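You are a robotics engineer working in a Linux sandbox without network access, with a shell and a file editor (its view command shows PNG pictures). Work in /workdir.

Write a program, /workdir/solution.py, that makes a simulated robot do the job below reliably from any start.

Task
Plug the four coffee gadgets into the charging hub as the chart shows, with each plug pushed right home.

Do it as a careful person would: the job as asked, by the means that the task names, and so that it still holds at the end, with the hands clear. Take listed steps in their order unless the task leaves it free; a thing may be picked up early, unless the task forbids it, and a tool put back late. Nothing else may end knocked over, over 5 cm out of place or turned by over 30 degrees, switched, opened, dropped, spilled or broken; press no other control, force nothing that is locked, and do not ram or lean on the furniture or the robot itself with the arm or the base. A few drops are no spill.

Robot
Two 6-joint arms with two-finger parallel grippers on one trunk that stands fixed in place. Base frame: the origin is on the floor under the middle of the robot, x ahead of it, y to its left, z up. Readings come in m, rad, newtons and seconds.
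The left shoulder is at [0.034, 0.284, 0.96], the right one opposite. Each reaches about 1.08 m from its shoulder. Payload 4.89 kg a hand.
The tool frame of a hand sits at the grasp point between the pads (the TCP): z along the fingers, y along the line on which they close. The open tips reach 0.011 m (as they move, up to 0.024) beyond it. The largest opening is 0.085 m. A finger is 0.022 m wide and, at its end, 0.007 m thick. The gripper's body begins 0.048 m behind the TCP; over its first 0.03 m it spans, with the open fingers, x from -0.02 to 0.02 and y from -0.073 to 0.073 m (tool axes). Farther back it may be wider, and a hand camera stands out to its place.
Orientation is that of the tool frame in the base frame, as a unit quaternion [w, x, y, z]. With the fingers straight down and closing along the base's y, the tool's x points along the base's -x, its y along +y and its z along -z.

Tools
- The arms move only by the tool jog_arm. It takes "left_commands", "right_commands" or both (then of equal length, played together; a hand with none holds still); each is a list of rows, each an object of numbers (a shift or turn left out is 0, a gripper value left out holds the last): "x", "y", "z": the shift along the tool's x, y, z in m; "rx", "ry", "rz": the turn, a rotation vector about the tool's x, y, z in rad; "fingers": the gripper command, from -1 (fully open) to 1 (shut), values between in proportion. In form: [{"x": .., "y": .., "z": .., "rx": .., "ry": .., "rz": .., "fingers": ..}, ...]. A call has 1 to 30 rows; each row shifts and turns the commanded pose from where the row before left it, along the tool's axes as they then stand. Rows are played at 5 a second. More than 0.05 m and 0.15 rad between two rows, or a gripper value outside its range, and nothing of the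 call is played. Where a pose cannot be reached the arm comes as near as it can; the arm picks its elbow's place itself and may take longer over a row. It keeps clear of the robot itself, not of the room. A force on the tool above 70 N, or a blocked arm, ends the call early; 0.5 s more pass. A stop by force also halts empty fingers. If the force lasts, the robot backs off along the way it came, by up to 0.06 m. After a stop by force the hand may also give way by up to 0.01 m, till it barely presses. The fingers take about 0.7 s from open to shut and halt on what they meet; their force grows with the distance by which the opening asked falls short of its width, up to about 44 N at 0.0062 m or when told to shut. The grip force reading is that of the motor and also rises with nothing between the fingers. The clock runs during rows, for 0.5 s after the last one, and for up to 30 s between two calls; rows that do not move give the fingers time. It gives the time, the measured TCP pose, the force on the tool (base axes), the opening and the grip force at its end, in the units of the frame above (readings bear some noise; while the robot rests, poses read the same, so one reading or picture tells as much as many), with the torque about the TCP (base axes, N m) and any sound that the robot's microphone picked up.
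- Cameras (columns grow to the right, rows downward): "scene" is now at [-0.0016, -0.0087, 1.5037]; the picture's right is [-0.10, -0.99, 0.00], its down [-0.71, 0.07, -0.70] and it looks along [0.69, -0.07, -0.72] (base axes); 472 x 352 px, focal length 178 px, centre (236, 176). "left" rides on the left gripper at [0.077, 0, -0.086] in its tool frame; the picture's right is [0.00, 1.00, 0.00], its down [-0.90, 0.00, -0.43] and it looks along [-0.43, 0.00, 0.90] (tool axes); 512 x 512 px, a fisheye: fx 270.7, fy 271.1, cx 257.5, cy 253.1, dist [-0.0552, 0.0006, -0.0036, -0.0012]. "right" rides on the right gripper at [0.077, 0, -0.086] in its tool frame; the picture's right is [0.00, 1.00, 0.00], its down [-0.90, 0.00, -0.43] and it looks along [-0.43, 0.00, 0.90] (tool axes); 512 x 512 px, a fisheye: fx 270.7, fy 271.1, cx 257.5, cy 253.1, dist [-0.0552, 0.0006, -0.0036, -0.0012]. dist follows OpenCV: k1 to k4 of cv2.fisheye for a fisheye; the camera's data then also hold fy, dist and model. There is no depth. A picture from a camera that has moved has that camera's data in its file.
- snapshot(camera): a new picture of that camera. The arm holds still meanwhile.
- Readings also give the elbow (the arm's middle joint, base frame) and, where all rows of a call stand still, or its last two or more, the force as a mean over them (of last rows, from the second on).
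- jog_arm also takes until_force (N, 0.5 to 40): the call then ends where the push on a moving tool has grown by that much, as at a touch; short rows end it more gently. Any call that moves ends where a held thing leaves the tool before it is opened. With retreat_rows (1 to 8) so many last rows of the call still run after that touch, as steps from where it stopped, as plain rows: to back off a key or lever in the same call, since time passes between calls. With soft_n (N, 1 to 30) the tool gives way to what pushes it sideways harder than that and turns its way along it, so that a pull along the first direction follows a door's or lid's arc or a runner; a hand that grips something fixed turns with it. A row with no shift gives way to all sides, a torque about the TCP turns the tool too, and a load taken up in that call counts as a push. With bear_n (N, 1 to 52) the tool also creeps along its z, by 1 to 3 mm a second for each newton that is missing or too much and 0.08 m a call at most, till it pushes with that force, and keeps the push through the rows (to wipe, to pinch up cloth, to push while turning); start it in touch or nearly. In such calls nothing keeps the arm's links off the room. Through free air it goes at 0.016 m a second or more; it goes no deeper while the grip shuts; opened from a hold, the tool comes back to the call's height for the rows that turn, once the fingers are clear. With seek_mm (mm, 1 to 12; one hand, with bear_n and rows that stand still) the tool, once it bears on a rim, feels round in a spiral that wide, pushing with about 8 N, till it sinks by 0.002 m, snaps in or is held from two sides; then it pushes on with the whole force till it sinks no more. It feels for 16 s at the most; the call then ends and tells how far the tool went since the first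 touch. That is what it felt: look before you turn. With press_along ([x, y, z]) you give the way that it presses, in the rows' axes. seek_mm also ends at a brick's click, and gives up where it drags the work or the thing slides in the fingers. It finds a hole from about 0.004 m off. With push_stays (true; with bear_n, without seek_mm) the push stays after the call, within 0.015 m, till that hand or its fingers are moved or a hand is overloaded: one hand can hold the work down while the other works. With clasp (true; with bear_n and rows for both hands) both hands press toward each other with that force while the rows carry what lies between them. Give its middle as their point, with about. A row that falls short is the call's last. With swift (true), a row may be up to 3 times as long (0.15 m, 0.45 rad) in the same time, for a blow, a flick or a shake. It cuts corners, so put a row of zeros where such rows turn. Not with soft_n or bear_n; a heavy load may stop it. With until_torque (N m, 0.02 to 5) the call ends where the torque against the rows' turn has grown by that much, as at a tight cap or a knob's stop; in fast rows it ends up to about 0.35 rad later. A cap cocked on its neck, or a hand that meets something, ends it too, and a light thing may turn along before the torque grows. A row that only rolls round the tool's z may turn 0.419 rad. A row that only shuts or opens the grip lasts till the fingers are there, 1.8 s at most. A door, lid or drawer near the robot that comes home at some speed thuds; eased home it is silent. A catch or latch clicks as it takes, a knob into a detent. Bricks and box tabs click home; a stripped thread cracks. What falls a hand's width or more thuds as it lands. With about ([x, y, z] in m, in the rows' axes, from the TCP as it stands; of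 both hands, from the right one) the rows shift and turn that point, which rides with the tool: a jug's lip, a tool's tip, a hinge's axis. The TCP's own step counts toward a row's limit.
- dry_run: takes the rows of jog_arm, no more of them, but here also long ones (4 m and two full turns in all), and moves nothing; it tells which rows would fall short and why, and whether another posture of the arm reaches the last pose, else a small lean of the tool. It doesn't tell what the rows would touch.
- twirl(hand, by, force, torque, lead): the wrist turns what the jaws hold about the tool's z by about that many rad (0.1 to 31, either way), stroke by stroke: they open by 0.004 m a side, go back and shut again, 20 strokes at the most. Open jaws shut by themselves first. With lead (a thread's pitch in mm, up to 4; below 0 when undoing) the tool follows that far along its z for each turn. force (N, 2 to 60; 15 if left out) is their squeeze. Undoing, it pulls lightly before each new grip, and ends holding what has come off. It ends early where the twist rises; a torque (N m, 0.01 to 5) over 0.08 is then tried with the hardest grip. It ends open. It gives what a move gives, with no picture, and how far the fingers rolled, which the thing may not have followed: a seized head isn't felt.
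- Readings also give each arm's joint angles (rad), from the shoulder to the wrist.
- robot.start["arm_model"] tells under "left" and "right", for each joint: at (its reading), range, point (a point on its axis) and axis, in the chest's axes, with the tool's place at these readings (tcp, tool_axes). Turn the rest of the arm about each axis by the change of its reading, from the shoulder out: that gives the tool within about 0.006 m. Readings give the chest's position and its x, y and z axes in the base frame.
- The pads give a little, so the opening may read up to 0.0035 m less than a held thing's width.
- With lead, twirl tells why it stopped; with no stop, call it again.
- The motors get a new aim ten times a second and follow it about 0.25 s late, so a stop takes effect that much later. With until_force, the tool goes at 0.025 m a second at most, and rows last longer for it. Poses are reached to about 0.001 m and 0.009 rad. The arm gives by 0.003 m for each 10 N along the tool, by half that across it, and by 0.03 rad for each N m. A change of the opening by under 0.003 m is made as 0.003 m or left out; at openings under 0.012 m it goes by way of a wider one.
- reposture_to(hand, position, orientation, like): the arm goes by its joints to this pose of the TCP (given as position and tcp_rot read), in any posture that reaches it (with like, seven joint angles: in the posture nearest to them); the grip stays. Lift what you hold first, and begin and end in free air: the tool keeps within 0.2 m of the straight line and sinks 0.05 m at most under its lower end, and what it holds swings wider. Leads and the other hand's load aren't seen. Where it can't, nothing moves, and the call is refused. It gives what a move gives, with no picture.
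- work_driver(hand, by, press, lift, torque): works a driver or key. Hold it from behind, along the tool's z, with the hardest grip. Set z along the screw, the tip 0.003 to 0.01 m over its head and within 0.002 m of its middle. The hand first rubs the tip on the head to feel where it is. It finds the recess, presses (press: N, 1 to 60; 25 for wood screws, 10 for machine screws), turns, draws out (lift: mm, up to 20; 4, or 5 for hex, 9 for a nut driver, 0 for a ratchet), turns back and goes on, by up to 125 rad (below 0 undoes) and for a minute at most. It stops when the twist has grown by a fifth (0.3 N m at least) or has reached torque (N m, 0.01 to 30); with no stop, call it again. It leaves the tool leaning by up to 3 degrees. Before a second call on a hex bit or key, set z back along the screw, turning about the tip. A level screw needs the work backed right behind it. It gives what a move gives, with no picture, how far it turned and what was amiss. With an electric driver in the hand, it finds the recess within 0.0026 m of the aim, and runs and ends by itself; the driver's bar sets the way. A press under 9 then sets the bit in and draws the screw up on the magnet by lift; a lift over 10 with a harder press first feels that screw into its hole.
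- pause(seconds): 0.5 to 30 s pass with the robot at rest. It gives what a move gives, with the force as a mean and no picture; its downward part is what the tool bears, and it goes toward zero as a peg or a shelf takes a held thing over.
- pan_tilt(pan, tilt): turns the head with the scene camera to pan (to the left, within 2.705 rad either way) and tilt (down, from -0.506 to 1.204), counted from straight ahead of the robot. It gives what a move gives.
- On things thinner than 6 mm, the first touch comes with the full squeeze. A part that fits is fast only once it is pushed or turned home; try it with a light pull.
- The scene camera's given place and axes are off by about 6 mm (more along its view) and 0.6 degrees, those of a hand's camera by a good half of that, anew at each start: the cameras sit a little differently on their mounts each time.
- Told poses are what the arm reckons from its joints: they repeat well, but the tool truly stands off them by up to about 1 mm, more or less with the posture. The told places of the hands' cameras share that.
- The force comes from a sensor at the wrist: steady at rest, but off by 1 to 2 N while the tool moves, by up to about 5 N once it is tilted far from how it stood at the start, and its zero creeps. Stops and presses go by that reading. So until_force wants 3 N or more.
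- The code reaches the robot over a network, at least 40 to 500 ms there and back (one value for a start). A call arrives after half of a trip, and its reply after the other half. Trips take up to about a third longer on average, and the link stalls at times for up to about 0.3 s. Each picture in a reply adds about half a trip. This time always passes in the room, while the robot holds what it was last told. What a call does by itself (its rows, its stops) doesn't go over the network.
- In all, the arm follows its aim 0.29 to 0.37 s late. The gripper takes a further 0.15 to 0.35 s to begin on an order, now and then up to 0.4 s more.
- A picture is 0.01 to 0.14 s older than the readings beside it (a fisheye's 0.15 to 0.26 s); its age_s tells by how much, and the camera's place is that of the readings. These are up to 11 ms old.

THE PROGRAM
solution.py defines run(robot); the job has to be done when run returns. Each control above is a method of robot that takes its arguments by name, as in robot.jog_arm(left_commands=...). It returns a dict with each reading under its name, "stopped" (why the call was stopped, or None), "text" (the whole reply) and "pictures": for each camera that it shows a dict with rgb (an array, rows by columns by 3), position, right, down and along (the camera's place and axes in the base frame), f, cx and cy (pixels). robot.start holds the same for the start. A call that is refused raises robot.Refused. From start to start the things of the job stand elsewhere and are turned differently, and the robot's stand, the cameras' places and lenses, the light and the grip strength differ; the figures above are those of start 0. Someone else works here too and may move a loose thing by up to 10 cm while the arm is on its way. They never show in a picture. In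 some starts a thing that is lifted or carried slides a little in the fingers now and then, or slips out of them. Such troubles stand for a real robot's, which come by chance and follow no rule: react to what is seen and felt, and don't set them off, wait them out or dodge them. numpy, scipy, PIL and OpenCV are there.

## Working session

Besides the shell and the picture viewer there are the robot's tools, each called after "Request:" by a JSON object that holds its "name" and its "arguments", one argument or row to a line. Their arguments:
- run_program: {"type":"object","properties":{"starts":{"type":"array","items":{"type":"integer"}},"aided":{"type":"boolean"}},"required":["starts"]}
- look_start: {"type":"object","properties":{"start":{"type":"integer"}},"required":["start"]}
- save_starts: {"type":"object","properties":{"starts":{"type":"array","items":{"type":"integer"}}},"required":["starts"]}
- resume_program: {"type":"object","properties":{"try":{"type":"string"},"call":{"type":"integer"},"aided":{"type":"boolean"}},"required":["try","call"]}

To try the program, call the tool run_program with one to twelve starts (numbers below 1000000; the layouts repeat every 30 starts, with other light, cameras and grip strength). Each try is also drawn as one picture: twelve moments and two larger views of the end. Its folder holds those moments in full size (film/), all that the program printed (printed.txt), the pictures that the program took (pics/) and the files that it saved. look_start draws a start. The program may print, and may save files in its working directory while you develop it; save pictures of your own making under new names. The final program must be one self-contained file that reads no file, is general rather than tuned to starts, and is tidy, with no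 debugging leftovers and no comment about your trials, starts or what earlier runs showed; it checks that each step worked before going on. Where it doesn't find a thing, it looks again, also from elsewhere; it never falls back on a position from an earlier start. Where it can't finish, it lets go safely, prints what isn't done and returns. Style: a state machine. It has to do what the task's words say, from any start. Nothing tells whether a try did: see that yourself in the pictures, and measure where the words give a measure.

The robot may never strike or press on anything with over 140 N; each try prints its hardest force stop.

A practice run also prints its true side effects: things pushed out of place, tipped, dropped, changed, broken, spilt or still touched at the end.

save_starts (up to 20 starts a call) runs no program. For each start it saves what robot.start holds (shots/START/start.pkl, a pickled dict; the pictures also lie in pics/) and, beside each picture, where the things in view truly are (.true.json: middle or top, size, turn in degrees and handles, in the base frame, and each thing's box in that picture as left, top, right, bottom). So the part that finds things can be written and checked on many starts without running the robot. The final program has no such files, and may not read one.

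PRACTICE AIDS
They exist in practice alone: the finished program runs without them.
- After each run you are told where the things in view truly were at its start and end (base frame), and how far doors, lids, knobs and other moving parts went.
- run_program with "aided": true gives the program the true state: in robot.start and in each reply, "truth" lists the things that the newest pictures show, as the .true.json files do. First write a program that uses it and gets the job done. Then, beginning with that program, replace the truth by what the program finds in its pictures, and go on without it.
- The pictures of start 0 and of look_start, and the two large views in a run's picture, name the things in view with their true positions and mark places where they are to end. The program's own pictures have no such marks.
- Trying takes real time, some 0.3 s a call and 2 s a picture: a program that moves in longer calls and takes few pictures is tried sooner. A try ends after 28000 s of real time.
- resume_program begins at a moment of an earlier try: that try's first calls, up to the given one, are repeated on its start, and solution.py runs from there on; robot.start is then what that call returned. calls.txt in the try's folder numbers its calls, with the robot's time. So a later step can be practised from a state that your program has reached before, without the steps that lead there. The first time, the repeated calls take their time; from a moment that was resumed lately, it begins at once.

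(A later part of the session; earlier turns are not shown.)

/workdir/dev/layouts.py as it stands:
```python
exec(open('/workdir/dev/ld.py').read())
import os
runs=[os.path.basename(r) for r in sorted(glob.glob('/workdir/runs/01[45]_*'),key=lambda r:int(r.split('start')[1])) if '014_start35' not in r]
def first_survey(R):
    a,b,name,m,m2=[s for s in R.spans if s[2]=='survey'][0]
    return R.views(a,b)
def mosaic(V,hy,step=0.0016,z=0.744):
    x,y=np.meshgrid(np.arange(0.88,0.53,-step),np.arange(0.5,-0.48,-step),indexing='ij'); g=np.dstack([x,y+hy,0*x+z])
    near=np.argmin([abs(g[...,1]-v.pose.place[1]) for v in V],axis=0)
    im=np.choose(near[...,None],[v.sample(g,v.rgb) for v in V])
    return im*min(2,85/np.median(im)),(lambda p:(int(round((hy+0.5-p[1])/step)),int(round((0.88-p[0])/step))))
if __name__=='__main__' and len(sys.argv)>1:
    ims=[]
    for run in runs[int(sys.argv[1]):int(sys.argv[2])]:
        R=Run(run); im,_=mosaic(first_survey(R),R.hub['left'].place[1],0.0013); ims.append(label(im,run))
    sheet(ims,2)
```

```bash
cd /workdir && cat src/c_view.py src/d_hub.py src/e_gadgets.py src/f_chart.py
```

```text
# ---------------------------------------------------------------- pictures

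class View:
    """A picture of a hand's fisheye camera, without its colour cast and its mount's error."""

    def __init__(self, picture, correction):
        rgb = np.asarray(picture["rgb"], np.float32)
        lit = rgb[rgb.min(axis=2) > 25]
        cast = np.median(lit / lit.mean(axis=1, keepdims=True), axis=0) if len(lit) else 1.0
        self.rgb = (rgb / cast).astype(np.float32)
        self.grey = self.rgb.mean(axis=2)
        u, _, vt = np.linalg.svd(np.array([picture[k] for k in ("right", "down", "along")]).T)
        self.told = Pose(np.array(picture["position"], float), u @ vt)
        self.focal = np.array([picture["f"], picture.get("fy", picture["f"])])
        self.centre = np.array([picture["cx"], picture["cy"]])
        self.lens = np.r_[np.array(picture["dist"], float)[::-1], 1.0]
        self.correct(correction)

    def correct(self, correction):
        self.pose = self.told @ Pose(correction[:3], Rotation.from_rotvec(correction[3:]).as_matrix())

    def project(self, points):
        local = (np.asarray(points) - self.pose.place) @ self.pose.axes
        radius = np.hypot(local[..., 0], local[..., 1]) + 1e-12
        angle = np.minimum(np.arctan2(radius, local[..., 2]), 1.5)
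        scale = angle * np.polyval(self.lens, angle * angle) / radius
        return local[..., :2] * scale[..., None] * self.focal + self.centre

    def rays(self, pixels):
        flat = (np.asarray(pixels, float) - self.centre) / self.focal
        radius = np.linalg.norm(flat, axis=-1, keepdims=True) + 1e-12
        angle = radius
        for _ in range(10):
            angle = np.minimum(radius / np.polyval(self.lens, angle * angle), 1.5)
        local = np.concatenate([np.sin(angle) * flat / radius, np.cos(angle)], axis=-1)
        return local @ self.pose.axes.T

    def sample(self, points, image=None, outside=0.0):
        """The picture's values (grey unless another image is given) at a grid of points."""
        return lookup(self.grey if image is None else image, self.project(points), outside)


def lookup(image, pixels, outside=0.0):
    pixels = pixels.astype(np.float32)
    return cv2.remap(image, pixels[..., 0], pixels[..., 1], cv2.INTER_LINEAR, borderValue=outside)


def chroma(rgb, colour):
    """How strongly each pixel shows a lead's colour; the wooden tray shows little of any."""
    return np.maximum(rgb @ np.array(COLOUR_WEIGHTS[colour], np.float32), 0.0)


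def tint(rgb, colour):
    """The same, whether in light or in shade."""
    return chroma(rgb, colour) / (rgb.max(axis=-1) + 12.0)


def wall_grid(centre, yaw, across, heights, step):
    """Points of an upright plane as one facing it along yaw would see them in a picture."""
    right = np.arange(across[0], across[1] + step / 2, step)
    up = np.arange(heights[1], heights[0] - step / 2, -step)
    return centre - right[None, :, None] * leftward(yaw) + up[:, None, None] * UP


def match(image, template):
    """Normalised correlation, given at the place of the template's middle."""
    scores = np.nan_to_num(cv2.matchTemplate(image, template, cv2.TM_CCOEFF_NORMED))
    rows, columns = template.shape[0] // 2, template.shape[1] // 2
    return np.pad(scores, ((rows, rows), (columns, columns)), constant_values=-1.0)


def vertex(before, at, after):
    """Where the parabola through three neighbouring values peaks, from the middle one."""
    bend = before - 2 * at + after
    return np.clip(0.5 * (before - after) / np.minimum(bend, -1e-9), -0.5, 0.5)


def peak(scores, grid):
    """The best score and the point of the grid where it lies, between the grid's steps."""
    row, column = np.unravel_index(np.argmax(scores[1:-1, 1:-1]), np.subtract(scores.shape, 2))
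    row, column = row + 1, column + 1
    point = (grid[row, column]
             + vertex(*scores[row, column - 1:column + 2]) * (grid[0, 1] - grid[0, 0])
             + vertex(*scores[row - 1:row + 2, column]) * (grid[1, 0] - grid[0, 0]))
    return float(scores[row, column]), point


def correlation(first, second):
    first, second = first - first.mean(), second - second.mean()
    return float((first * second).sum() / (np.linalg.norm(first) * np.linalg.norm(second) + 1e-9))


def drawn(shade, half_width, half_height, step, blur):
    """A template: shade(right, up) over a small rectangle, blurred as a picture is."""
    columns, rows = round(half_width / step), round(half_height / step)
    right, up = np.meshgrid(np.arange(-4 * columns, 4 * columns + 1) * step / 4,
                            np.arange(4 * rows, -4 * rows - 1, -1) * step / 4)
    fine = cv2.GaussianBlur(shade(right, up).astype(np.float32), (0, 0), 4 * blur / step)
    return np.ascontiguousarray(fine[::4, ::4])


# ---------------------------------------------------------------- the hub

def port_shade(right, up):
    return 1.0 - ((np.abs(right) < 0.0066) & (np.abs(up) < 0.0028))


def hub_shade(right, up):
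    from_port = right - (np.clip(np.floor(right / PORT_PITCH), -2, 1) + 0.5) * PORT_PITCH
    digit = (np.abs(from_port) < 0.004) & (np.abs(up - 0.0185) < 0.007)
    face = (np.abs(right) < HUB_HALF_WIDTH) & (up > -0.015)
    return np.where(face, port_shade(from_port, up) - 0.5 * digit, 0.4)


def port_pose(hub, index):
    """A port of the hub, counted from 0 at the left; its first axis points into it."""
    return hub.shifted(hub.axes[:, 1] * (1.5 - index) * PORT_PITCH)


def find_hub(view):
    """The middle of the hub's row of ports, roughly, or None."""
    template = drawn(hub_shade, 0.102, 0.024, 0.0015, 0.0012)
    best = (0.55, None)
    for distance in np.arange(0.74, 1.0, 0.008):
        grid = wall_grid(np.array([distance, 0.0, 0.0]), 0.0, (-0.42, 0.42), (0.66, 0.92), 0.0015)
        best = max(best, peak(match(view.sample(grid), template), grid), key=lambda found: found[0])
    return None if best[1] is None else Pose(best[1], np.eye(3))


def find_port(view, port, margin):
    """The point of the hub's face where the view shows this port, or None."""
    grid = wall_grid(port.place, port.heading, (-margin - 0.009, margin + 0.009),
                     (-margin - 0.006, margin + 0.006), 0.0003)
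    score, point = peak(match(view.sample(grid), drawn(port_shade, 0.0084, 0.0054, 0.0003, 0.0006)), grid)
    return point if score > 0.8 else None


def find_ports(view, hub):
    """The pixel of each port that the view shows, by its index."""
    grid = wall_grid(hub.place, hub.heading, (-0.135, 0.135), (-0.06, 0.06), 0.001)
    score, middle = peak(match(view.sample(grid), drawn(hub_shade, 0.102, 0.024, 0.001, 0.001)), grid)
    if score < 0.4:
        return {}
    points = {index: find_port(view, port_pose(Pose(middle, hub.axes), index), 0.006) for index in range(4)}
    return {index: view.project(point) for index, point in points.items() if point is not None}


def calibrate(sightings, hub):
    """Fits the camera's error on its mount, and the hub, to (view, port pixels) pairs."""
    def hub_of(values):
        return Pose(hub.place + values[6:9], attitude(hub.heading + values[9]))

    def errors(values):
        parts = [values[:3] / 0.003, values[3:6] / 0.006, values[6:9] / 0.05]
        for view, pixels in sightings:
            view.correct(values[:6])
            parts += [(view.project(port_pose(hub_of(values), index).place) - pixel) / 0.2
                      for index, pixel in pixels.items()]
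        return np.concatenate(parts)

    fit = least_squares(errors, np.zeros(10), x_scale=0.003)
    fit = least_squares(errors, fit.x, x_scale=0.003, loss="soft_l1", f_scale=2.0)
    return fit.x[:6], hub_of(fit.x), 0.2 * float(np.median(np.abs(fit.fun[9:])))


# ---------------------------------------------------------------- the gadgets

def socket_scores(image, step):
    """How much each place looks like a dark hole in a bare face, with or without a bright rim."""
    def shade(hole, rim):
        return lambda right, up: np.select([np.hypot(right, up) < 0.0031, np.hypot(right, up) < 0.0043],
                                           [hole, rim])

    return np.max([match(image, drawn(shade(hole, rim), 0.007, 0.0065, step, 0.0006))
                   for hole, rim in ((-1.0, 0.3), (-0.7, 0.7), (-0.35, 1.0))], axis=0)


def find_socket(view, socket, margin):
    """The point of the gadget's face where the view shows this socket, or None."""
    grid = wall_grid(socket.place, socket.heading, (-margin - 0.007, margin + 0.007),
                     (-margin - 0.0065, margin + 0.0065), 0.00025)
    score, point = peak(socket_scores(view.sample(grid), 0.00025), grid)
    return point if score > 0.65 else None


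def meeting_point(views, points):
    """The point nearest to the lines from each view's camera through its point."""
    across = [np.eye(3) - np.outer(ray, ray)
              for ray in (unit(point - view.pose.place) for view, point in zip(views, points))]
    return np.linalg.solve(sum(across), sum(a @ view.pose.place for a, view in zip(across, views)))


def face_heading(views, place, guess):
    """The turn of an upright face at which its lettering looks the same in two views."""
    yaws = guess + np.arange(-0.4, 0.41, 0.02)
    scores = []
    for yaw in yaws:
        grid = wall_grid(place, yaw, (-0.04, 0.04), (-0.005, 0.0165), 0.0005)
        scores.append(correlation(*(view.sample(grid) for view in views)))
    best = 1 + int(np.argmax(scores[1:-1]))
    return yaws[best] + 0.02 * vertex(*scores[best - 1:best + 2]), scores[best]


def refine_socket(views, place, yaw):
    """The socket's pose from the two views nearest to it, or None."""
    views = sorted(views, key=lambda view: np.linalg.norm(view.pose.place - place))[:2]
    for margin in (0.004, 0.002):
        points = [find_socket(view, Pose(place, attitude(yaw)), margin) for view in views]
        if any(point is None for point in points):
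            return None
        place = meeting_point(views, points)
        yaw, likeness = face_heading(views, place, yaw)
    return Pose(place, attitude(yaw)) if likeness > 0.55 else None


def find_sockets(views, hub, span):
    """The sockets that lie within a span to the left (above 0) or right of the hub's middle."""
    step = 0.0006
    found = []
    for depth in np.arange(-0.06, 0.02, 0.002):
        grid = wall_grid(hub.place + depth * hub.axes[:, 0], hub.heading,
                         (-max(span), -min(span)), (-0.0165, 0.0085), step)
        scores = np.sort([socket_scores(view.sample(grid), step) for view in views], axis=0)[-2:].mean(axis=0)
        tops = (scores > 0.55) & (scores == cv2.dilate(scores, np.ones((15, 41), np.uint8)))
        found += zip(scores[tops], grid[tops])
    sockets = []
    for _, place in sorted(found, key=lambda candidate: -candidate[0])[:30]:
        if all(abs((place - socket.place) @ hub.axes[:, 1]) > 0.07 for socket in sockets):
            socket = refine_socket(views, place, hub.heading)
            if socket is not None:
                sockets.append(socket)
    return sockets



# ---------------------------------------------------------------- the chart

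def label_of(views, socket):
    """The name over a gadget's socket, as the two nearest views show it."""
    grid = wall_grid(socket.place, socket.heading, (-0.037, 0.037), (0.0085, 0.0175), 0.0005)
    views = sorted(views, key=lambda view: np.linalg.norm(view.pose.place - socket.place))[:2]
    return views[0].sample(grid) + views[1].sample(grid)


def find_stripe(tints):
    """The left and right end of the longest level stripe in a picture of 1 mm steps, or None."""
    count, parts, boxes, _ = cv2.connectedComponentsWithStats((tints > 0.16).astype(np.uint8))
    stripes = [k for k in range(1, count) if 120 < boxes[k, 2] < 260 and boxes[k, 3] < 28]
    if not stripes:
        return None
    rows, columns = np.nonzero(parts == max(stripes, key=lambda k: tints[parts == k].sum()))
    ends = np.array([columns.min(), columns.max()])
    return np.c_[ends, np.polyval(np.polyfit(columns, rows, 1), ends)]


def name_likeness(ink, stripe, label):
    """How well a gadget's label matches the name that is written right of a stripe."""
    along = stripe[1] - stripe[0]
    right, down = np.meshgrid(np.arange(-0.08, 1.05, 0.005), np.arange(-0.15, 0.06, 0.005))
    name = lookup(ink, stripe[1] + right[..., None] * along + down[..., None] * [-along[1], along[0]])
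    return max(float(match(name, cv2.resize(label, (width, 21))).max()) for width in range(150, 204, 2))


def read_chart(view, hub, labels):
    """The lead's colour and the index of the gadget's label for each port in turn, or None."""
    axes = attitude(hub.heading, -CHART_LEAN)
    right, up = np.meshgrid(np.arange(-0.45, 0.45, 0.001), np.arange(0.25, -0.25, -0.001))
    grid = Pose(hub.place + hub.axes @ CHART_PLACE, axes).apply(np.dstack([0 * up, -right, up]))
    rgb = view.sample(grid, view.rgb)
    grey = rgb.mean(axis=2)
    stripes = {colour: find_stripe(tint(rgb, colour)) for colour in HUES}
    if any(stripe is None for stripe in stripes.values()):
        return None
    coloured = sorted(stripes, key=lambda colour: stripes[colour][:, 1].mean())
    ends = np.array([stripes[colour].ravel() for colour in coloured])
    best = (0.6, None)
    for white_row in range(4):
        line, misfit = np.polyfit(np.delete(np.arange(4), white_row), ends, 1, full=True)[:2]
        if misfit[1::2].max() > 30:
            continue
        likeness = np.array([[name_likeness(-grey, (row * line[0] + line[1]).reshape(2, 2), label)
                              for label in labels] for row in range(4)])
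        rows, gadgets = linear_sum_assignment(likeness, maximize=True)
        colours = coloured[:white_row] + ["white"] + coloured[white_row:]
        best = max(best, (likeness[rows, gadgets].min(), list(zip(colours, gadgets))), key=lambda b: b[0])
    return best[1]
```

```bash
cd /workdir && cat src/g_plugs.py src/h_grasp.py src/y_run.py dev/hook.py dev/build.sh
```

```text
# ---------------------------------------------------------------- the leads on the table

def plug_shade(kind, colour):
    def shade(forward, left):
        body = (np.abs(forward) < BODY_HALF + 0.0005) & (np.abs(left) < PLUG_WIDTH[kind] / 2 + 0.0008)
        tail = (forward < 0) & (np.abs(left) < 0.004) & (forward > -BODY_HALF - BOOT - 0.006)
        nose = (forward > 0) & (forward < BODY_HALF + NOSE) & (np.abs(left) < PLUG_WIDTH[kind] / 2 - 0.003)
        return np.select([body | tail, nose], [1.0, 0.6 if colour == "white" else 0.0])
    return shade


def patch(pose, forward, left):
    """A level grid of 1 mm steps round a pose, as a picture with the pose's heading to the right."""
    along, across = np.meshgrid(np.arange(forward[0], forward[1] + 0.0005, 0.001),
                                np.arange(left[1], left[0] - 0.0005, -0.001))
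    return pose.place + along[..., None] * ahead(pose.heading) + across[..., None] * leftward(pose.heading)


class TableMap:
    """Where a view shows each lead's colour on the table before the tray, in steps of 1 mm."""

    def __init__(self, view, hub, middle, half_size):
        self.view = view
        self.table = hub.place[2] - PORT_HEIGHT
        x, y = np.meshgrid(*(np.arange(-half, half, 0.001) for half in half_size))
        self.grid = np.dstack([middle[0] + x, middle[1] + y, np.full_like(x, self.table + 0.006)])
        rgb = view.sample(self.grid, view.rgb)
        forward, aside, _ = np.moveaxis(hub.inverse().apply(self.grid), 2, 0)
        seen = (forward < -TRAY_LIP) & (rgb.max(axis=2) > 12)
        on_table = seen & (forward > -TABLE_DEPTH) & (np.abs(aside) < TABLE_HALF_WIDTH)
        shows = {colour: (tint(rgb, colour) - 0.12) / 0.28 * seen for colour in HUES}
        pale = rgb.min(axis=2)
        pale = np.where(on_table, pale, np.median(pale))
        around = cv2.medianBlur(np.clip(pale, 0, 255).astype(np.uint8), 51)
        contrast = np.maximum(cv2.dilate(pale, np.ones((21, 21), np.uint8)) - around, 0.7 * around + 15.0)
        shows["white"] = ((pale - around) / contrast - 0.2) / 0.6
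        self.shows = {colour: np.clip(show, 0, 1).astype(np.float32) for colour, show in shows.items()}

    def at(self, image, points):
        return lookup(image, (points - self.grid[0, 0])[..., :2] / 0.001)

    def points(self, colour):
        """The places that show a colour, one for every 4 square mm."""
        return self.grid[::2, ::2][self.shows[colour][::2, ::2] > 0.5]

    def find_plugs(self, colour):
        """For each thick place of that colour: by kind of plug, the likeness and the pose."""
        show = self.shows[colour]
        bulk = cv2.GaussianBlur(show, (0, 0), 4.5)
        tops = (bulk > 0.55) & (bulk == cv2.dilate(bulk, np.ones((19, 19), np.uint8)))
        templates = {kind: drawn(plug_shade(kind, colour), 0.032, 0.015, 0.001, 0.001) for kind in PLUG_WIDTH}
        found = []
        for middle in self.grid[tops][np.argsort(-bulk[tops])[:8]]:
            middle[2] = self.table + AXIS_HEIGHT
            best = dict.fromkeys(templates, (-1.0, None))
            for yaw in np.arange(-math.pi, math.pi, math.pi / 30):
                grid = patch(Pose(middle, attitude(yaw)), (-0.046, 0.046), (-0.022, 0.022))
                for kind, template in templates.items():
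                    score, place = peak(match(self.at(show, grid), template), grid)
                    if score > best[kind][0]:
                        best[kind] = (score, Pose(place, attitude(yaw)))
            found.append(best)
        return found

    def trace(self, colour, plug):
        """Poses along the cable behind a plug, each facing the plug."""
        show = cv2.GaussianBlur(self.shows[colour], (0, 0), 1.2)
        bends = np.array([(first,) + 4 * (later,) for first in np.linspace(-0.6, 0.6, 25)
                          for later in np.linspace(-0.36, 0.36, 13)])
        place, yaw = plug.apply([-BODY_HALF - BOOT + 0.002, 0.0, 0.0]), plug.heading
        poses, lost = [], 0
        while lost < 8 and len(poses) < CABLE_LENGTH / TRACE_STEP:
            yaws = yaw + np.cumsum(bends, axis=1)
            paths = place - TRACE_STEP * np.cumsum(np.dstack([np.cos(yaws), np.sin(yaws), 0 * yaws]), axis=1)
            values = self.at(show, paths)
            best = np.argmax(values @ [1.0, 0.9, 0.7, 0.5, 0.4] - 0.7 * (bends ** 2).sum(axis=1))
            place, yaw = paths[best, 0], yaws[best, 0]
            poses.append(Pose(place, attitude(yaws[best, :2].mean())))
            lost = lost + 1 if values[best, 0] < 0.25 else 0
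        return poses[:len(poses) - lost]

    def crossings(self, colour, cable):
        """For each other lead that passes over a traced cable, the indices at which it does."""
        if len(cable) < 2:
            return {}
        places = np.array([pose.place for pose in cable])
        points = np.linspace(places[:-1], places[1:], 4, endpoint=False)
        own = self.at(self.shows[colour], points)
        over = {other: ((self.at(show, points) - own) > 0.5).any(axis=0) for other, show in self.shows.items()}
        return {other: np.flatnonzero(hits) for other, hits in over.items() if hits.any()}

    def centred(self, colour, pose):
        """The pose moved sideways onto the cable or plug of that colour, or None if none is near."""
        grid = patch(pose, (-0.006, 0.006), (-0.011, 0.011))
        weights = self.at(self.shows[colour], grid)
        if weights.sum() < 25:
            return None
        middle = np.average(grid.reshape(-1, 3), axis=0, weights=weights.ravel())
        return pose.shifted((middle - pose.place) @ pose.axes[:, 1] * pose.axes[:, 1])


def likeness(kinds):
    """How much a find of TableMap.find_plugs looks like a plug of either kind."""
    return max(score for score, _ in kinds.values())


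def shows_plug(view, colour, socket):
    """Whether a view shows a plug's body of that colour before a socket."""
    rgb = view.sample(patch(socket, (-0.024, -0.008), (-0.002, 0.002)), view.rgb)
    if colour == "white":
        return np.median(rgb.min(axis=2)) > 1.3 * np.median(view.grey)
    return np.median(tint(rgb, colour)) > 0.16


# ---------------------------------------------------------------- a plug's exact pose

def plug_edges(kind, colour, eye):
    """The edges of a plug that an eye sees, as pairs of points in the plug's frame."""
    corners = [(1, 1), (-1, 1), (-1, -1), (1, -1)] if kind == "flat" else [
        (1, 0.41), (0.41, 1), (-0.41, 1), (-1, 0.41), (-1, -0.41), (-0.41, -1), (0.41, -1), (1, -0.41)]
    outline = np.array(corners) * [PLUG_WIDTH[kind] / 2, PLUG_HEIGHT[kind] / 2]
    following = np.roll(outline, -1, axis=0)
    outward = (following - outline) @ [[0, -1], [1, 0]]
    faces_eye = ((eye[1:] - outline) * outward).sum(axis=1) > 0
    edges = [(np.r_[-BODY_HALF, corner], np.r_[BODY_HALF, corner])
             for corner in outline[faces_eye != np.roll(faces_eye, 1)]]
    for end in (-BODY_HALF, BODY_HALF):
        visible = faces_eye | (eye[0] / end > 1)
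        edges += [(np.r_[end, a], np.r_[end, b]) for a, b in zip(outline[visible], following[visible])]
    if (kind, colour) == ("flat", "white"):
        edges.append(([BODY_HALF + NOSE, 0.0055, 0.002], [BODY_HALF + NOSE, -0.0055, 0.002]))
    return np.array(edges)


def edge_strength(view, image, edges, places, axes):
    """How sharply the image changes across the edges, for each of many poses."""
    ends = view.project(np.einsum("nij,ekj->neki", axes, edges) + places[:, None, None])
    along = ends[:, :, 1] - ends[:, :, 0]
    length = np.linalg.norm(along, axis=-1)
    across = 0.7 * along[..., None, ::-1] * [1, -1] / (length[..., None, None] + 1e-9)
    points = ends[:, :, :1] + np.linspace(0.1, 0.9, 9)[:, None] * along[:, :, None]
    first, second = (lookup(image, (points + side * across).reshape(len(places), -1, 2)) for side in (1, -1))
    change = np.abs((first - second).reshape(points.shape[:3]).mean(axis=2))
    weight = length.mean(axis=0)
    return np.log1p(change / 4.0) @ weight / weight.sum()


def fit_plug(views, kind, colour, guess, spread):
    """The plug's pose near a guess, and how distinct its edges are there.

    spread tells how far the guess may be off, along and about each of the plug's axes.
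    """
    evidence = [(view, chroma(view.rgb, colour), plug_edges(kind, colour, guess.inverse().apply(view.pose.place)))
                for view in views]
    random = np.random.default_rng(0)
    mean, scatter = np.zeros(6), 1.5 * np.eye(6)
    for _ in range(16):
        trials = random.multivariate_normal(mean, scatter, 600)
        places = guess.apply((trials * spread)[:, :3])
        axes = guess.axes @ Rotation.from_rotvec((trials * spread)[:, 3:]).as_matrix()
        strength = np.mean([edge_strength(*each, places, axes) for each in evidence], axis=0)
        best = np.argsort(0.015 * (trials ** 2).sum(axis=1) - strength)[:40]
        mean = trials[best].mean(axis=0)
        scatter = 0.7 * np.cov(trials[best].T) + 0.3 * scatter
    change = mean * spread
    return guess @ Pose(change[:3], Rotation.from_rotvec(change[3:]).as_matrix()), float(strength[best].mean())


# ---------------------------------------------------------------- grasps

def grasp_pose(plug, table, lean=LEAN):
    """The tool with its finger tips on the table, on both sides of a plug or a cable."""
    pose = tool_pose(plug.place, plug.heading, lean)
    tips = FINGER_REACH * pose.axes[:, 2]
    pose.place[:2] -= tips[:2] + 0.004 * ahead(plug.heading)[:2]
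    pose.place[2] = table - tips[2] + FINGER_HALF_WIDTH * abs(math.sin(lean)) + 0.0005
    return pose


def hanging_pose(hand, place, height):
    """A plug whose cable hangs down onto a place from a height. High up it tilts, for the arm's reach."""
    part = np.clip((height - 0.12) / 0.3, 0.0, 1.0)
    outward = place - ARM_BASE * [1, SIDE[hand], 1]
    yaw, pitch = part * math.atan2(outward[1], outward[0]), part * 0.95
    boot = place + height * UP + CABLE_BEND * (1 - math.sin(pitch)) * ahead(yaw)
    axes = attitude(yaw, pitch)
    return Pose(boot + (BOOT + BODY_HALF) * axes[:, 0], axes)


def arcs(end):
    """Ways to lay a lead on the table, each as places from its loose end to the given one."""
    parts = np.linspace(0.0, 1.0, 22)
    shapes = (parts, 0.5 - 0.5 * np.cos(math.pi * parts), parts ** 2, 1 - (1 - parts) ** 2)
    for side, first, bend, shape in itertools.product((1, -1), np.arange(1.3, 3.2, 0.15), np.arange(-0.4, 3.9, 0.15),
                                                      shapes):
        yaws = side * (first - bend * shape)
        steps = LAID_LENGTH / len(parts) * np.column_stack([np.cos(yaws), np.sin(yaws), 0 * yaws])
        yield end + np.vstack([np.cumsum(steps, axis=0)[::-1], np.zeros(3)])


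def landing(arc):
    """Where the loose plug comes to lie: the stiff cable drags it a little way along the arc."""
    along = arc[3] - arc[11]
    return Pose((2 * arc[0] + arc[10]) / 3, attitude(math.atan2(along[1], along[0])))


def gripper_outline():
    """Points on the outside of the nearly shut gripper, its camera and the wrist."""
    levels = [(0.024, 0.011, 0.022), (-0.012, 0.014, 0.026), (-0.025, 0.02, 0.045), (-0.07, 0.02, 0.067),
              (-0.095, 0.04, 0.042), (-0.16, 0.042, 0.042), (-0.25, 0.045, 0.045)]
    points = [(x * across, y * along, z) for z, across, along in levels for x in (-1, 1) for y in (-1, 1)]
    return np.vstack([points, CAMERA_MOUNT + 0.025 * np.array(list(itertools.product((-1, 1), repeat=3)))])


def room_before_tray(pose, hub, sockets):
    """The gap between the gripper and the tray, the hub and the gadgets."""
    points = hub.inverse().apply(pose.apply(gripper_outline()))
    front = np.where(points[:, 2] < TRAY_HEIGHT - PORT_HEIGHT + 0.003, -TRAY_LIP, 0.0)
    for socket in sockets:
        socket = hub.inverse() @ socket
        aside = points[:, 1] - socket.place[1]
        face = socket.place[0] - np.clip(aside, -0.065, 0.065) * math.tan(socket.heading)
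        front = np.where(np.abs(aside) < 0.09, np.minimum(front, face), front)
    return float((front - points[:, 0]).min())


def crowding(litter, pose, width):
    """How many square mm of the litter are in the way of fingers that take this width at a pose."""
    forward, left, _ = np.abs(pose.inverse().apply(litter) + [0.004, 0.0, 0.0]).T
    return 4.0 * np.sum((forward < FINGER_HALF_WIDTH + 0.004) & (left < width / 2 + FINGER_GAP + FINGER_THICKNESS))


def run(robot):
    job = Job(robot)
    state = job.orient
    while state is not None:
        try:
            state = state()
        except (Trouble, robot.Refused) as trouble:
            print(f"Trouble: {trouble}.")
            job.troubles += 1
            state = job.recover if job.troubles < MOST_TROUBLES + 4 else None
    job.finish()


# ---- development hook
import pickle as _pickle, time as _time
def _pp(p): return None if p is None else (p.place.copy(), p.axes.copy())
class _Rec:
    def __init__(s, robot):
        s._r = robot; s.start = robot.start; s.Refused = robot.Refused; s.n = 0; s.log = []; s.pics = 0; s.marks = []
    def __getattr__(s, name):
        f = getattr(s._r, name)
        def call(**kw):
            r = f(**kw); s.n += 1; s.pics += name == 'snapshot'
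            s.log.append((name, kw, {k: v for k, v in r.items() if k != 'text'}))
            return r
        return call
    def mark(s, name, job, note=None):
        p = job.plug; S = job.scene; sh = job.shift
        s.marks.append((s.n, name, dict(hand=job.hand, plug=p and (p.kind, p.colour), lies=p and _pp(p.lies), held=_pp(job.held), socket=_pp(job.socket), note=note,
                                        shift=sh and (_pp(sh.hold), sh.width, sh.lean, _pp(sh.spot)),
                                        gadgets=[_pp(g.socket) for g in S.gadgets], home=[(q.kind, q.colour) for q in S.plugs if q.home])))
    def save(s, job):
        _pickle.dump((dict(s.start), s.log), open('log.pkl', 'wb')); S = job.scene
        _pickle.dump(({h: (job.arms.correction[h], S.hubs[h].place, S.hubs[h].heading) for h in S.hubs}, s.marks), open('cal.pkl', 'wb'))

def run(robot):
    t0 = _time.time()
    robot = _Rec(robot); job = Job(robot); state = job.orient; story = []
    try:
        while state is not None and _time.time() - t0 < 4000:
            name = state.__name__; robot.mark(name, job)
            if name in ('pick', 'catch'): story.append(('' if name == 'pick' else '~' if job.shift.width == CABLE_WIDTH else '>') + job.plug.kind[0] + job.plug.colour[0])
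            if name == 'put_back': story.append('(back %.1f)' % (1000 * job.arms.opening(job.hand)))
            try:
                state = state()
            except (Trouble, robot.Refused) as trouble:
                story.append(f"[{robot.n} {name}: {str(trouble)[:70]}]"); robot.marks[-1][2]['note'] = str(trouble)
                job.troubles += 1
                state = job.recover if job.troubles < 8 else None
        robot.mark('finish', job); job.finish()
    finally:
        robot.save(job); print(' '.join(story), 'real', round(_time.time() - t0))
cd /workdir; cat src/[a-x]_*.py dev/hook.py > solution.py && python -c "exec(open('solution.py').read())" && date
```

```bash
cd /workdir && cat dev/ld.py dev/story.py dev/plan.py dev/order.py dev/lineups.py; ls runs | tail -50; ls tmp/*.pkl
```

```text
import sys,pickle,time,glob
for _f in sorted(glob.glob('/workdir/src/[a-w]_*.py')): exec(compile(open(_f).read(),_f,'exec'))
np.set_printoptions(suppress=True,precision=2,linewidth=170)
def lv(f,c=np.zeros(6)): return View(list(pickle.load(open(f,'rb'))['pictures'].values())[0],c)
def shots(run):
    st,log=pickle.load(open(f'/workdir/runs/{run}/log.pkl','rb'))
    return [(i+1,kw['camera'],r) for i,(n,kw,r) in enumerate(log) if n=='snapshot']
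def truth(r):
    T=r.get('truth') or []
    return {t['name']:t for t in (T['things'] if isinstance(T,dict) else T)}
def save(im,f='/workdir/tmp/m.png'): cv2.imwrite(f,np.clip(im,0,255).astype(np.uint8)[...,::-1] if im.ndim==3 else np.clip(im,0,255).astype(np.uint8))
class Run:
    def __init__(s,run):
        s.start,s.log=pickle.load(open(f'/workdir/runs/{run}/log.pkl','rb')); s.cal,s.marks=pickle.load(open(f'/workdir/runs/{run}/cal.pkl','rb'))
        s.hub={h:Pose(c[1],attitude(c[2])) for h,c in s.cal.items()}
        s.spans=[(m[0],(s.marks[i+1][0] if i+1<len(s.marks) else len(s.log)),m[1],m[2],(s.marks[i+1][2] if i+1<len(s.marks) else m[2])) for i,m in enumerate(s.marks)]
    def view(s,i):
        h=s.log[i][1]['camera']; v=View(s.log[i][2]['pictures'][h],s.cal[h][0] if h in s.cal else np.zeros(6)); v.hand=h; v.i=i; v.truth=truth(s.log[i][2]); return v
    def views(s,a,b): return [s.view(i) for i in range(a,b) if s.log[i][0]=='snapshot']
    def tool(s,i,h):
        while s.log[i][0]=='snapshot': i-=1
        r=s.log[i][2]; w,x,y,z=r[h+'_tcp_rot']; return Pose(np.array(r[h+'_position']),Rotation.from_quat([x,y,z,w]).as_matrix())
def P(t): return None if t is None else Pose(*t)
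def label(im,t):
    im=np.ascontiguousarray(im,np.float32); cv2.putText(im,str(t),(4,14),0,.45,(255,255,0),1); return im
def sheet(ims,cols):
    ims=list(ims)
    while len(ims)%cols: ims.append(0*ims[0])
    save(np.vstack([np.hstack(ims[i:i+cols]) for i in range(0,len(ims),cols)]))
exec(open('/workdir/dev/ld.py').read())
def mosaic(V,hy,step,z=0.746,half=0.66):
    x,y=np.meshgrid(np.arange(0.90,0.53,-step),np.arange(half,-half,-step),indexing='ij'); g=np.dstack([x,y+hy,0*x+z])
    near=np.argmin([abs(g[...,1]-v.pose.place[1]) for v in V],axis=0)
    im=np.choose(near[...,None],[v.sample(g,v.rgb) for v in V])
    return np.ascontiguousarray(im*min(2,85/np.median(im))),(lambda p:(int(round((hy+half-p[1])/step)),int(round((0.90-p[0])/step))))
def story(run,first=0,last=99,step=0.0026):
    R=Run(run); hy=R.hub['left'].place[1]; ims=[]
    idx=[i for i,s in enumerate(R.spans) if s[2]=='survey']
    for n,i in enumerate(idx):
        if not first<=n<last: continue
        a,b,name,m,m2=R.spans[i]; V=R.views(a,b)
        if len(V)<3: continue
        im,px=mosaic(V,hy,step); t=f'{run[9:]}.{n} @{a}'
        nxt=R.spans[i+2] if i+2<len(R.spans) else None
        if nxt and nxt[2] in('pick','catch'):
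            m=nxt[3]; t+=f" {nxt[2]} {m['plug'][0][0]}{m['plug'][1][0]} {m['hand'][0]}"; L=P(m['lies'])
            cv2.line(im,px(L.apply([0.026,0,0])),px(L.apply([0.045,0,0])),(255,0,255),1)
            if m['shift']:
                h,w,l,s=m['shift']; s=P(s); cv2.circle(im,px(h[0]),6,(255,0,255),1)
                cv2.arrowedLine(im,px(s.apply([-0.023,0,0])),px(s.apply([0.023,0,0])),(255,255,0),1,tipLength=.3)
        notes=[s[3]['note'] for s in R.spans[i+1:(idx[n+1] if n+1<len(idx) else None)] if s[3].get('note')]
        if notes: t+=' ! '+notes[0][-26:]
        ims.append(label(im,t))
    return ims
if __name__=='__main__':
    ims=[]; step=0.0026; cols=3
    for arg in sys.argv[1:]:
        if arg=='-z': step=0.00175; cols=2; continue
        run,*r=arg.split(':'); ims+=story(run,*map(int,r),step=step)
    sheet(ims,cols)
exec(open('/workdir/dev/ld.py').read())
_s=open('/workdir/src/x_job.py').read(); exec(compile(_s,'/workdir/src/x_job.py','exec'))
exec(open('/workdir/dev/layouts.py').read().split('\n',1)[1].replace("__name__=='__main__'","False"))
def scene_at(R,span):
    a,b,name,m,m2=span
    S=Scene(); S.hubs=R.hub; hy=S.hub.place[1]
    G=sorted([P(g) for g in m['gadgets']],key=lambda g:-g.place[1])
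    S.gadgets=[Gadget('left' if g.place[1]>hy else 'right',g,None) for g in G]
    S.plugs=[Plug(c,k,i,S.gadgets[i],home=(k,c) in m['home']) for i,c in enumerate(['white','blue','red','green']) for k in PLUG_WIDTH]
    V=R.views(a,b); S.maps=[TableMap(v,R.hub[v.hand],v.pose.place,(0.18,0.4)) for v in V]; S.update(S.maps)
    return S,V
exec(open('/workdir/dev/plan.py').read())
COL={'white':(255,255,255),'red':(255,80,80),'green':(60,255,60),'blue':(80,160,255)}
ims=[]
for lay in map(int,sys.argv[1:]):
    S=Scene(); S.hubs,S.gadgets,S.plugs,S.litter,im=pickle.load(open(f'/workdir/tmp/lay{lay}.pkl','rb')); hy=S.hub.place[1]
    im=np.ascontiguousarray(im*0.8); px=lambda p:(int(round((hy+0.5-p[1])/0.002)),int(round((0.88-p[0])/0.002)))
    out=[]; t0=time.time()
    for k in range(4):
        p=S.next_of([q for q in S.plugs if q.lies is not None]); e=int(S.is_blocked(p)); h=S.hand_for(p,p.lies)
        out.append(f"{p.kind[0]}{p.colour[0]}:{'!'*e}{(h or '-')[0]}")
        h=h or p.gadget.hand; held=grasp_pose(p.lies,S.table(h)).inverse()@p.lies
        poses=S.plan_laying(p,h,held); pts=[(q@held).apply([-0.023,0,0]) for q in poses]
        for a,b in zip(pts,pts[1:]): cv2.line(im,px(a),px(b),COL[p.colour],1)
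        cv2.putText(im,str(k+1),px(pts[0]),0,.45,COL[p.colour],1)
        a,b=(S.socket_of(q).place for q in S.lead(p.colour)); sag=0.4*math.sqrt(CABLE_LENGTH**2-np.sum((a-b)**2))+BODY_HALF; T=np.linspace(0,math.pi,200)[:,None]
        bight=(a+b)/2+np.cos(T)*(a-b)/2-np.sin(T)*sag*S.hub.axes[:,0]; S.litter[p.colour]=np.vstack([bight,bight+0.002])
        for q in S.lead(p.colour): q.home=True; q.lies=None; q.cable=[]; q.under={}
    print(lay,out,round(time.time()-t0,1)); ims.append(label(im,f"{lay} "+' '.join(out)))
sheet(ims,3)
exec(open('/workdir/dev/ld.py').read())
for run in sys.argv[1:]:
    R=Run(run); out=[]
    for k,(a,b,name,m,m2) in enumerate(R.spans):
        h=m['hand']
        if name=='line_up' and not m.get('note'):
            H0=P(m['held']); H=P(m2['held']); S=P(m2['socket']); nx=R.spans[k+1]; d=H0.inverse()@H
            taps=[i for i in range(nx[0],nx[1]) if R.log[i][1].get('until_force')==10]
            dep=[1000*((R.tool(i,h)@H).apply([BODY_HALF+NOSE,0,0])-S.place)@S.axes[:,0] for i in taps+[nx[1]-1]]
            out.append(f"{m['plug'][0][0]}{m['plug'][1][0]} {1000*d.place[0]:.0f},{1000*d.place[2]:.0f},{d.turn[1]:.2f} ["+' '.join(f'{x:.0f}' for x in dep)+']')
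    print(run[4:],'; '.join(out))
014_start30
014_start32
014_start33
014_start35
014_start36
014_start37
014_start39
014_start42
014_start43
014_start44
014_start45
014_start46
015_start35
015_start47
015_start48
015_start50
015_start51
015_start52
015_start54
015_start55
015_start56
015_start57
015_start58
015_start59
016_start0
016_start10
016_start14
016_start16
016_start2
016_start20
016_start24
016_start9
017_start0
017_start18
017_start20
017_start21
017_start24
017_start9
018_start61
018_start63
018_start64
018_start65
018_start66
018_start68
018_start71
018_start72
018_start73
018_start79
018_start83
018_start87
tmp/lay0.pkl
tmp/lay10.pkl
tmp/lay12.pkl
tmp/lay13.pkl
tmp/lay14.pkl
tmp/lay15.pkl
tmp/lay16.pkl
tmp/lay17.pkl
tmp/lay18.pkl
tmp/lay2.pkl
tmp/lay20.pkl
tmp/lay21.pkl
tmp/lay22.pkl
tmp/lay24.pkl
tmp/lay25.pkl
tmp/lay26.pkl
tmp/lay27.pkl
tmp/lay28.pkl
tmp/lay29.pkl
tmp/lay3.pkl
tmp/lay5.pkl
tmp/lay6.pkl
tmp/lay7.pkl
tmp/lay9.pkl
```

```bash
cd /workdir && for r in runs/018_*; do echo $r; cat $r/printed.txt | head -3 | cut -c1-600; done; cat dev/layouts.py; python dev/story.py 018_start71:0:9 018_start79:0:6 018_start83:0:6
```

```text
runs/018_start61
All eight plugs are home.
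fw [167 push_home: the flat white plug does not snap into its socket] (back 16.8) fw rw fr rr fg rg fb rb real 1929
runs/018_start63
All eight plugs are home.
fw [155 push_home: the flat white plug does not snap into its socket] (back 16.8) fw rw fr rr fg rg fb rb real 1754
runs/018_start64
All eight plugs are home.
fr rr fg rg fb rb ~fw fw [280 pick: the fingers do not hold the flat white plug] fw rw real 1674
runs/018_start65
All eight plugs are home.
fw rw fr rr fg rg fb rb real 1445
runs/018_start66
All eight plugs are home.
fr rr fg rg fw rw fb ~rb rb real 1530
runs/018_start68
All eight plugs are home.
fg rg fr rr fb rb fw rw real 1527
runs/018_start71
Not plugged in: the round white plug.
fb rb fw rw fr rr ~fg >rw [280 catch: something is under the fingers] >rw ~rw rw [338 line_up: the socket for the round white plug is not where it was] (back 10.8) ~rw rw [397 line_up: the socket for the round white plug is not where it was] (back 10.8) fg rg real 2423
runs/018_start72
All eight plugs are home.
fw rw fr rr fg rg fb rb real 1380
runs/018_start73
All eight plugs are home.
fr rr fg rg fb rb fw rw real 1412
runs/018_start79
Not plugged in: the flat white plug, the round white plug, the round red plug, the flat green plug.
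fb rb fr rr rg ~fg ~rr [253 catch: the round red plug is not where it was] ~rr ~rr [288 lay_down: the right hand's move was stopped in row 10 (right hand): the force on] ~rr rr [330 line_up: the socket for the round red plug is not where it was] (back 12.0) [332 lay_down: the right hand's move was stopped in row 10 (right hand): the force on] rr [369 carry: the right hand's move was stopped in row 7 (right hand): the force on ] (back 12.0) [381 choose: the flat white plug is not to be seen] [390 choose: the flat white plug is not to be seen] [399 choose: the flat white plug is not to be seen] 
runs/018_start83
Not plugged in: the flat blue plug.
fr rr fb rb fg rg ~fw fb (back 11.2) fb [360 push_home: the flat blue plug does not snap into its socket] (back 10.9) fb [438 push_home: the flat blue plug does not snap into its socket] (back 10.9) fb [463 line_up: the socket for the flat blue plug is not where it was] (back 18.8) fb (back 11.2) fb (back 11.2) fw rw real 2965
runs/018_start87
Not plugged in: the round blue plug.
fb rb fw rw fr rr ~fg rb [280 line_up: the socket for the round blue plug is not where it was] (back 11.2) fg rg fb (back 11.2) fb (back 10.8) fb (back 20.0) fb rb [457 pick: something is under the fingers] ~rb ~rb ~rb ~fb fb rb [573 pick: the left hand fell short of its goal] [575 let_go: the left hand fell short of its goal] real 2774
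exec(open('/workdir/dev/ld.py').read())
import os
runs=[os.path.basename(r) for r in sorted(glob.glob('/workdir/runs/01[45]_*'),key=lambda r:int(r.split('start')[1])) if '014_start35' not in r]
def first_survey(R):
    a,b,name,m,m2=[s for s in R.spans if s[2]=='survey'][0]
    return R.views(a,b)
def mosaic(V,hy,step=0.0016,z=0.744):
    x,y=np.meshgrid(np.arange(0.88,0.53,-step),np.arange(0.5,-0.48,-step),indexing='ij'); g=np.dstack([x,y+hy,0*x+z])
    near=np.argmin([abs(g[...,1]-v.pose.place[1]) for v in V],axis=0)
    im=np.choose(near[...,None],[v.sample(g,v.rgb) for v in V])
    return im*min(2,85/np.median(im)),(lambda p:(int(round((hy+0.5-p[1])/step)),int(round((0.88-p[0])/step))))
if __name__=='__main__' and len(sys.argv)>1:
    ims=[]
    for run in runs[int(sys.argv[1]):int(sys.argv[2])]:
        R=Run(run); im,_=mosaic(first_survey(R),R.hub['left'].place[1],0.0013); ims.append(label(im,run))
    sheet(ims,2)
```

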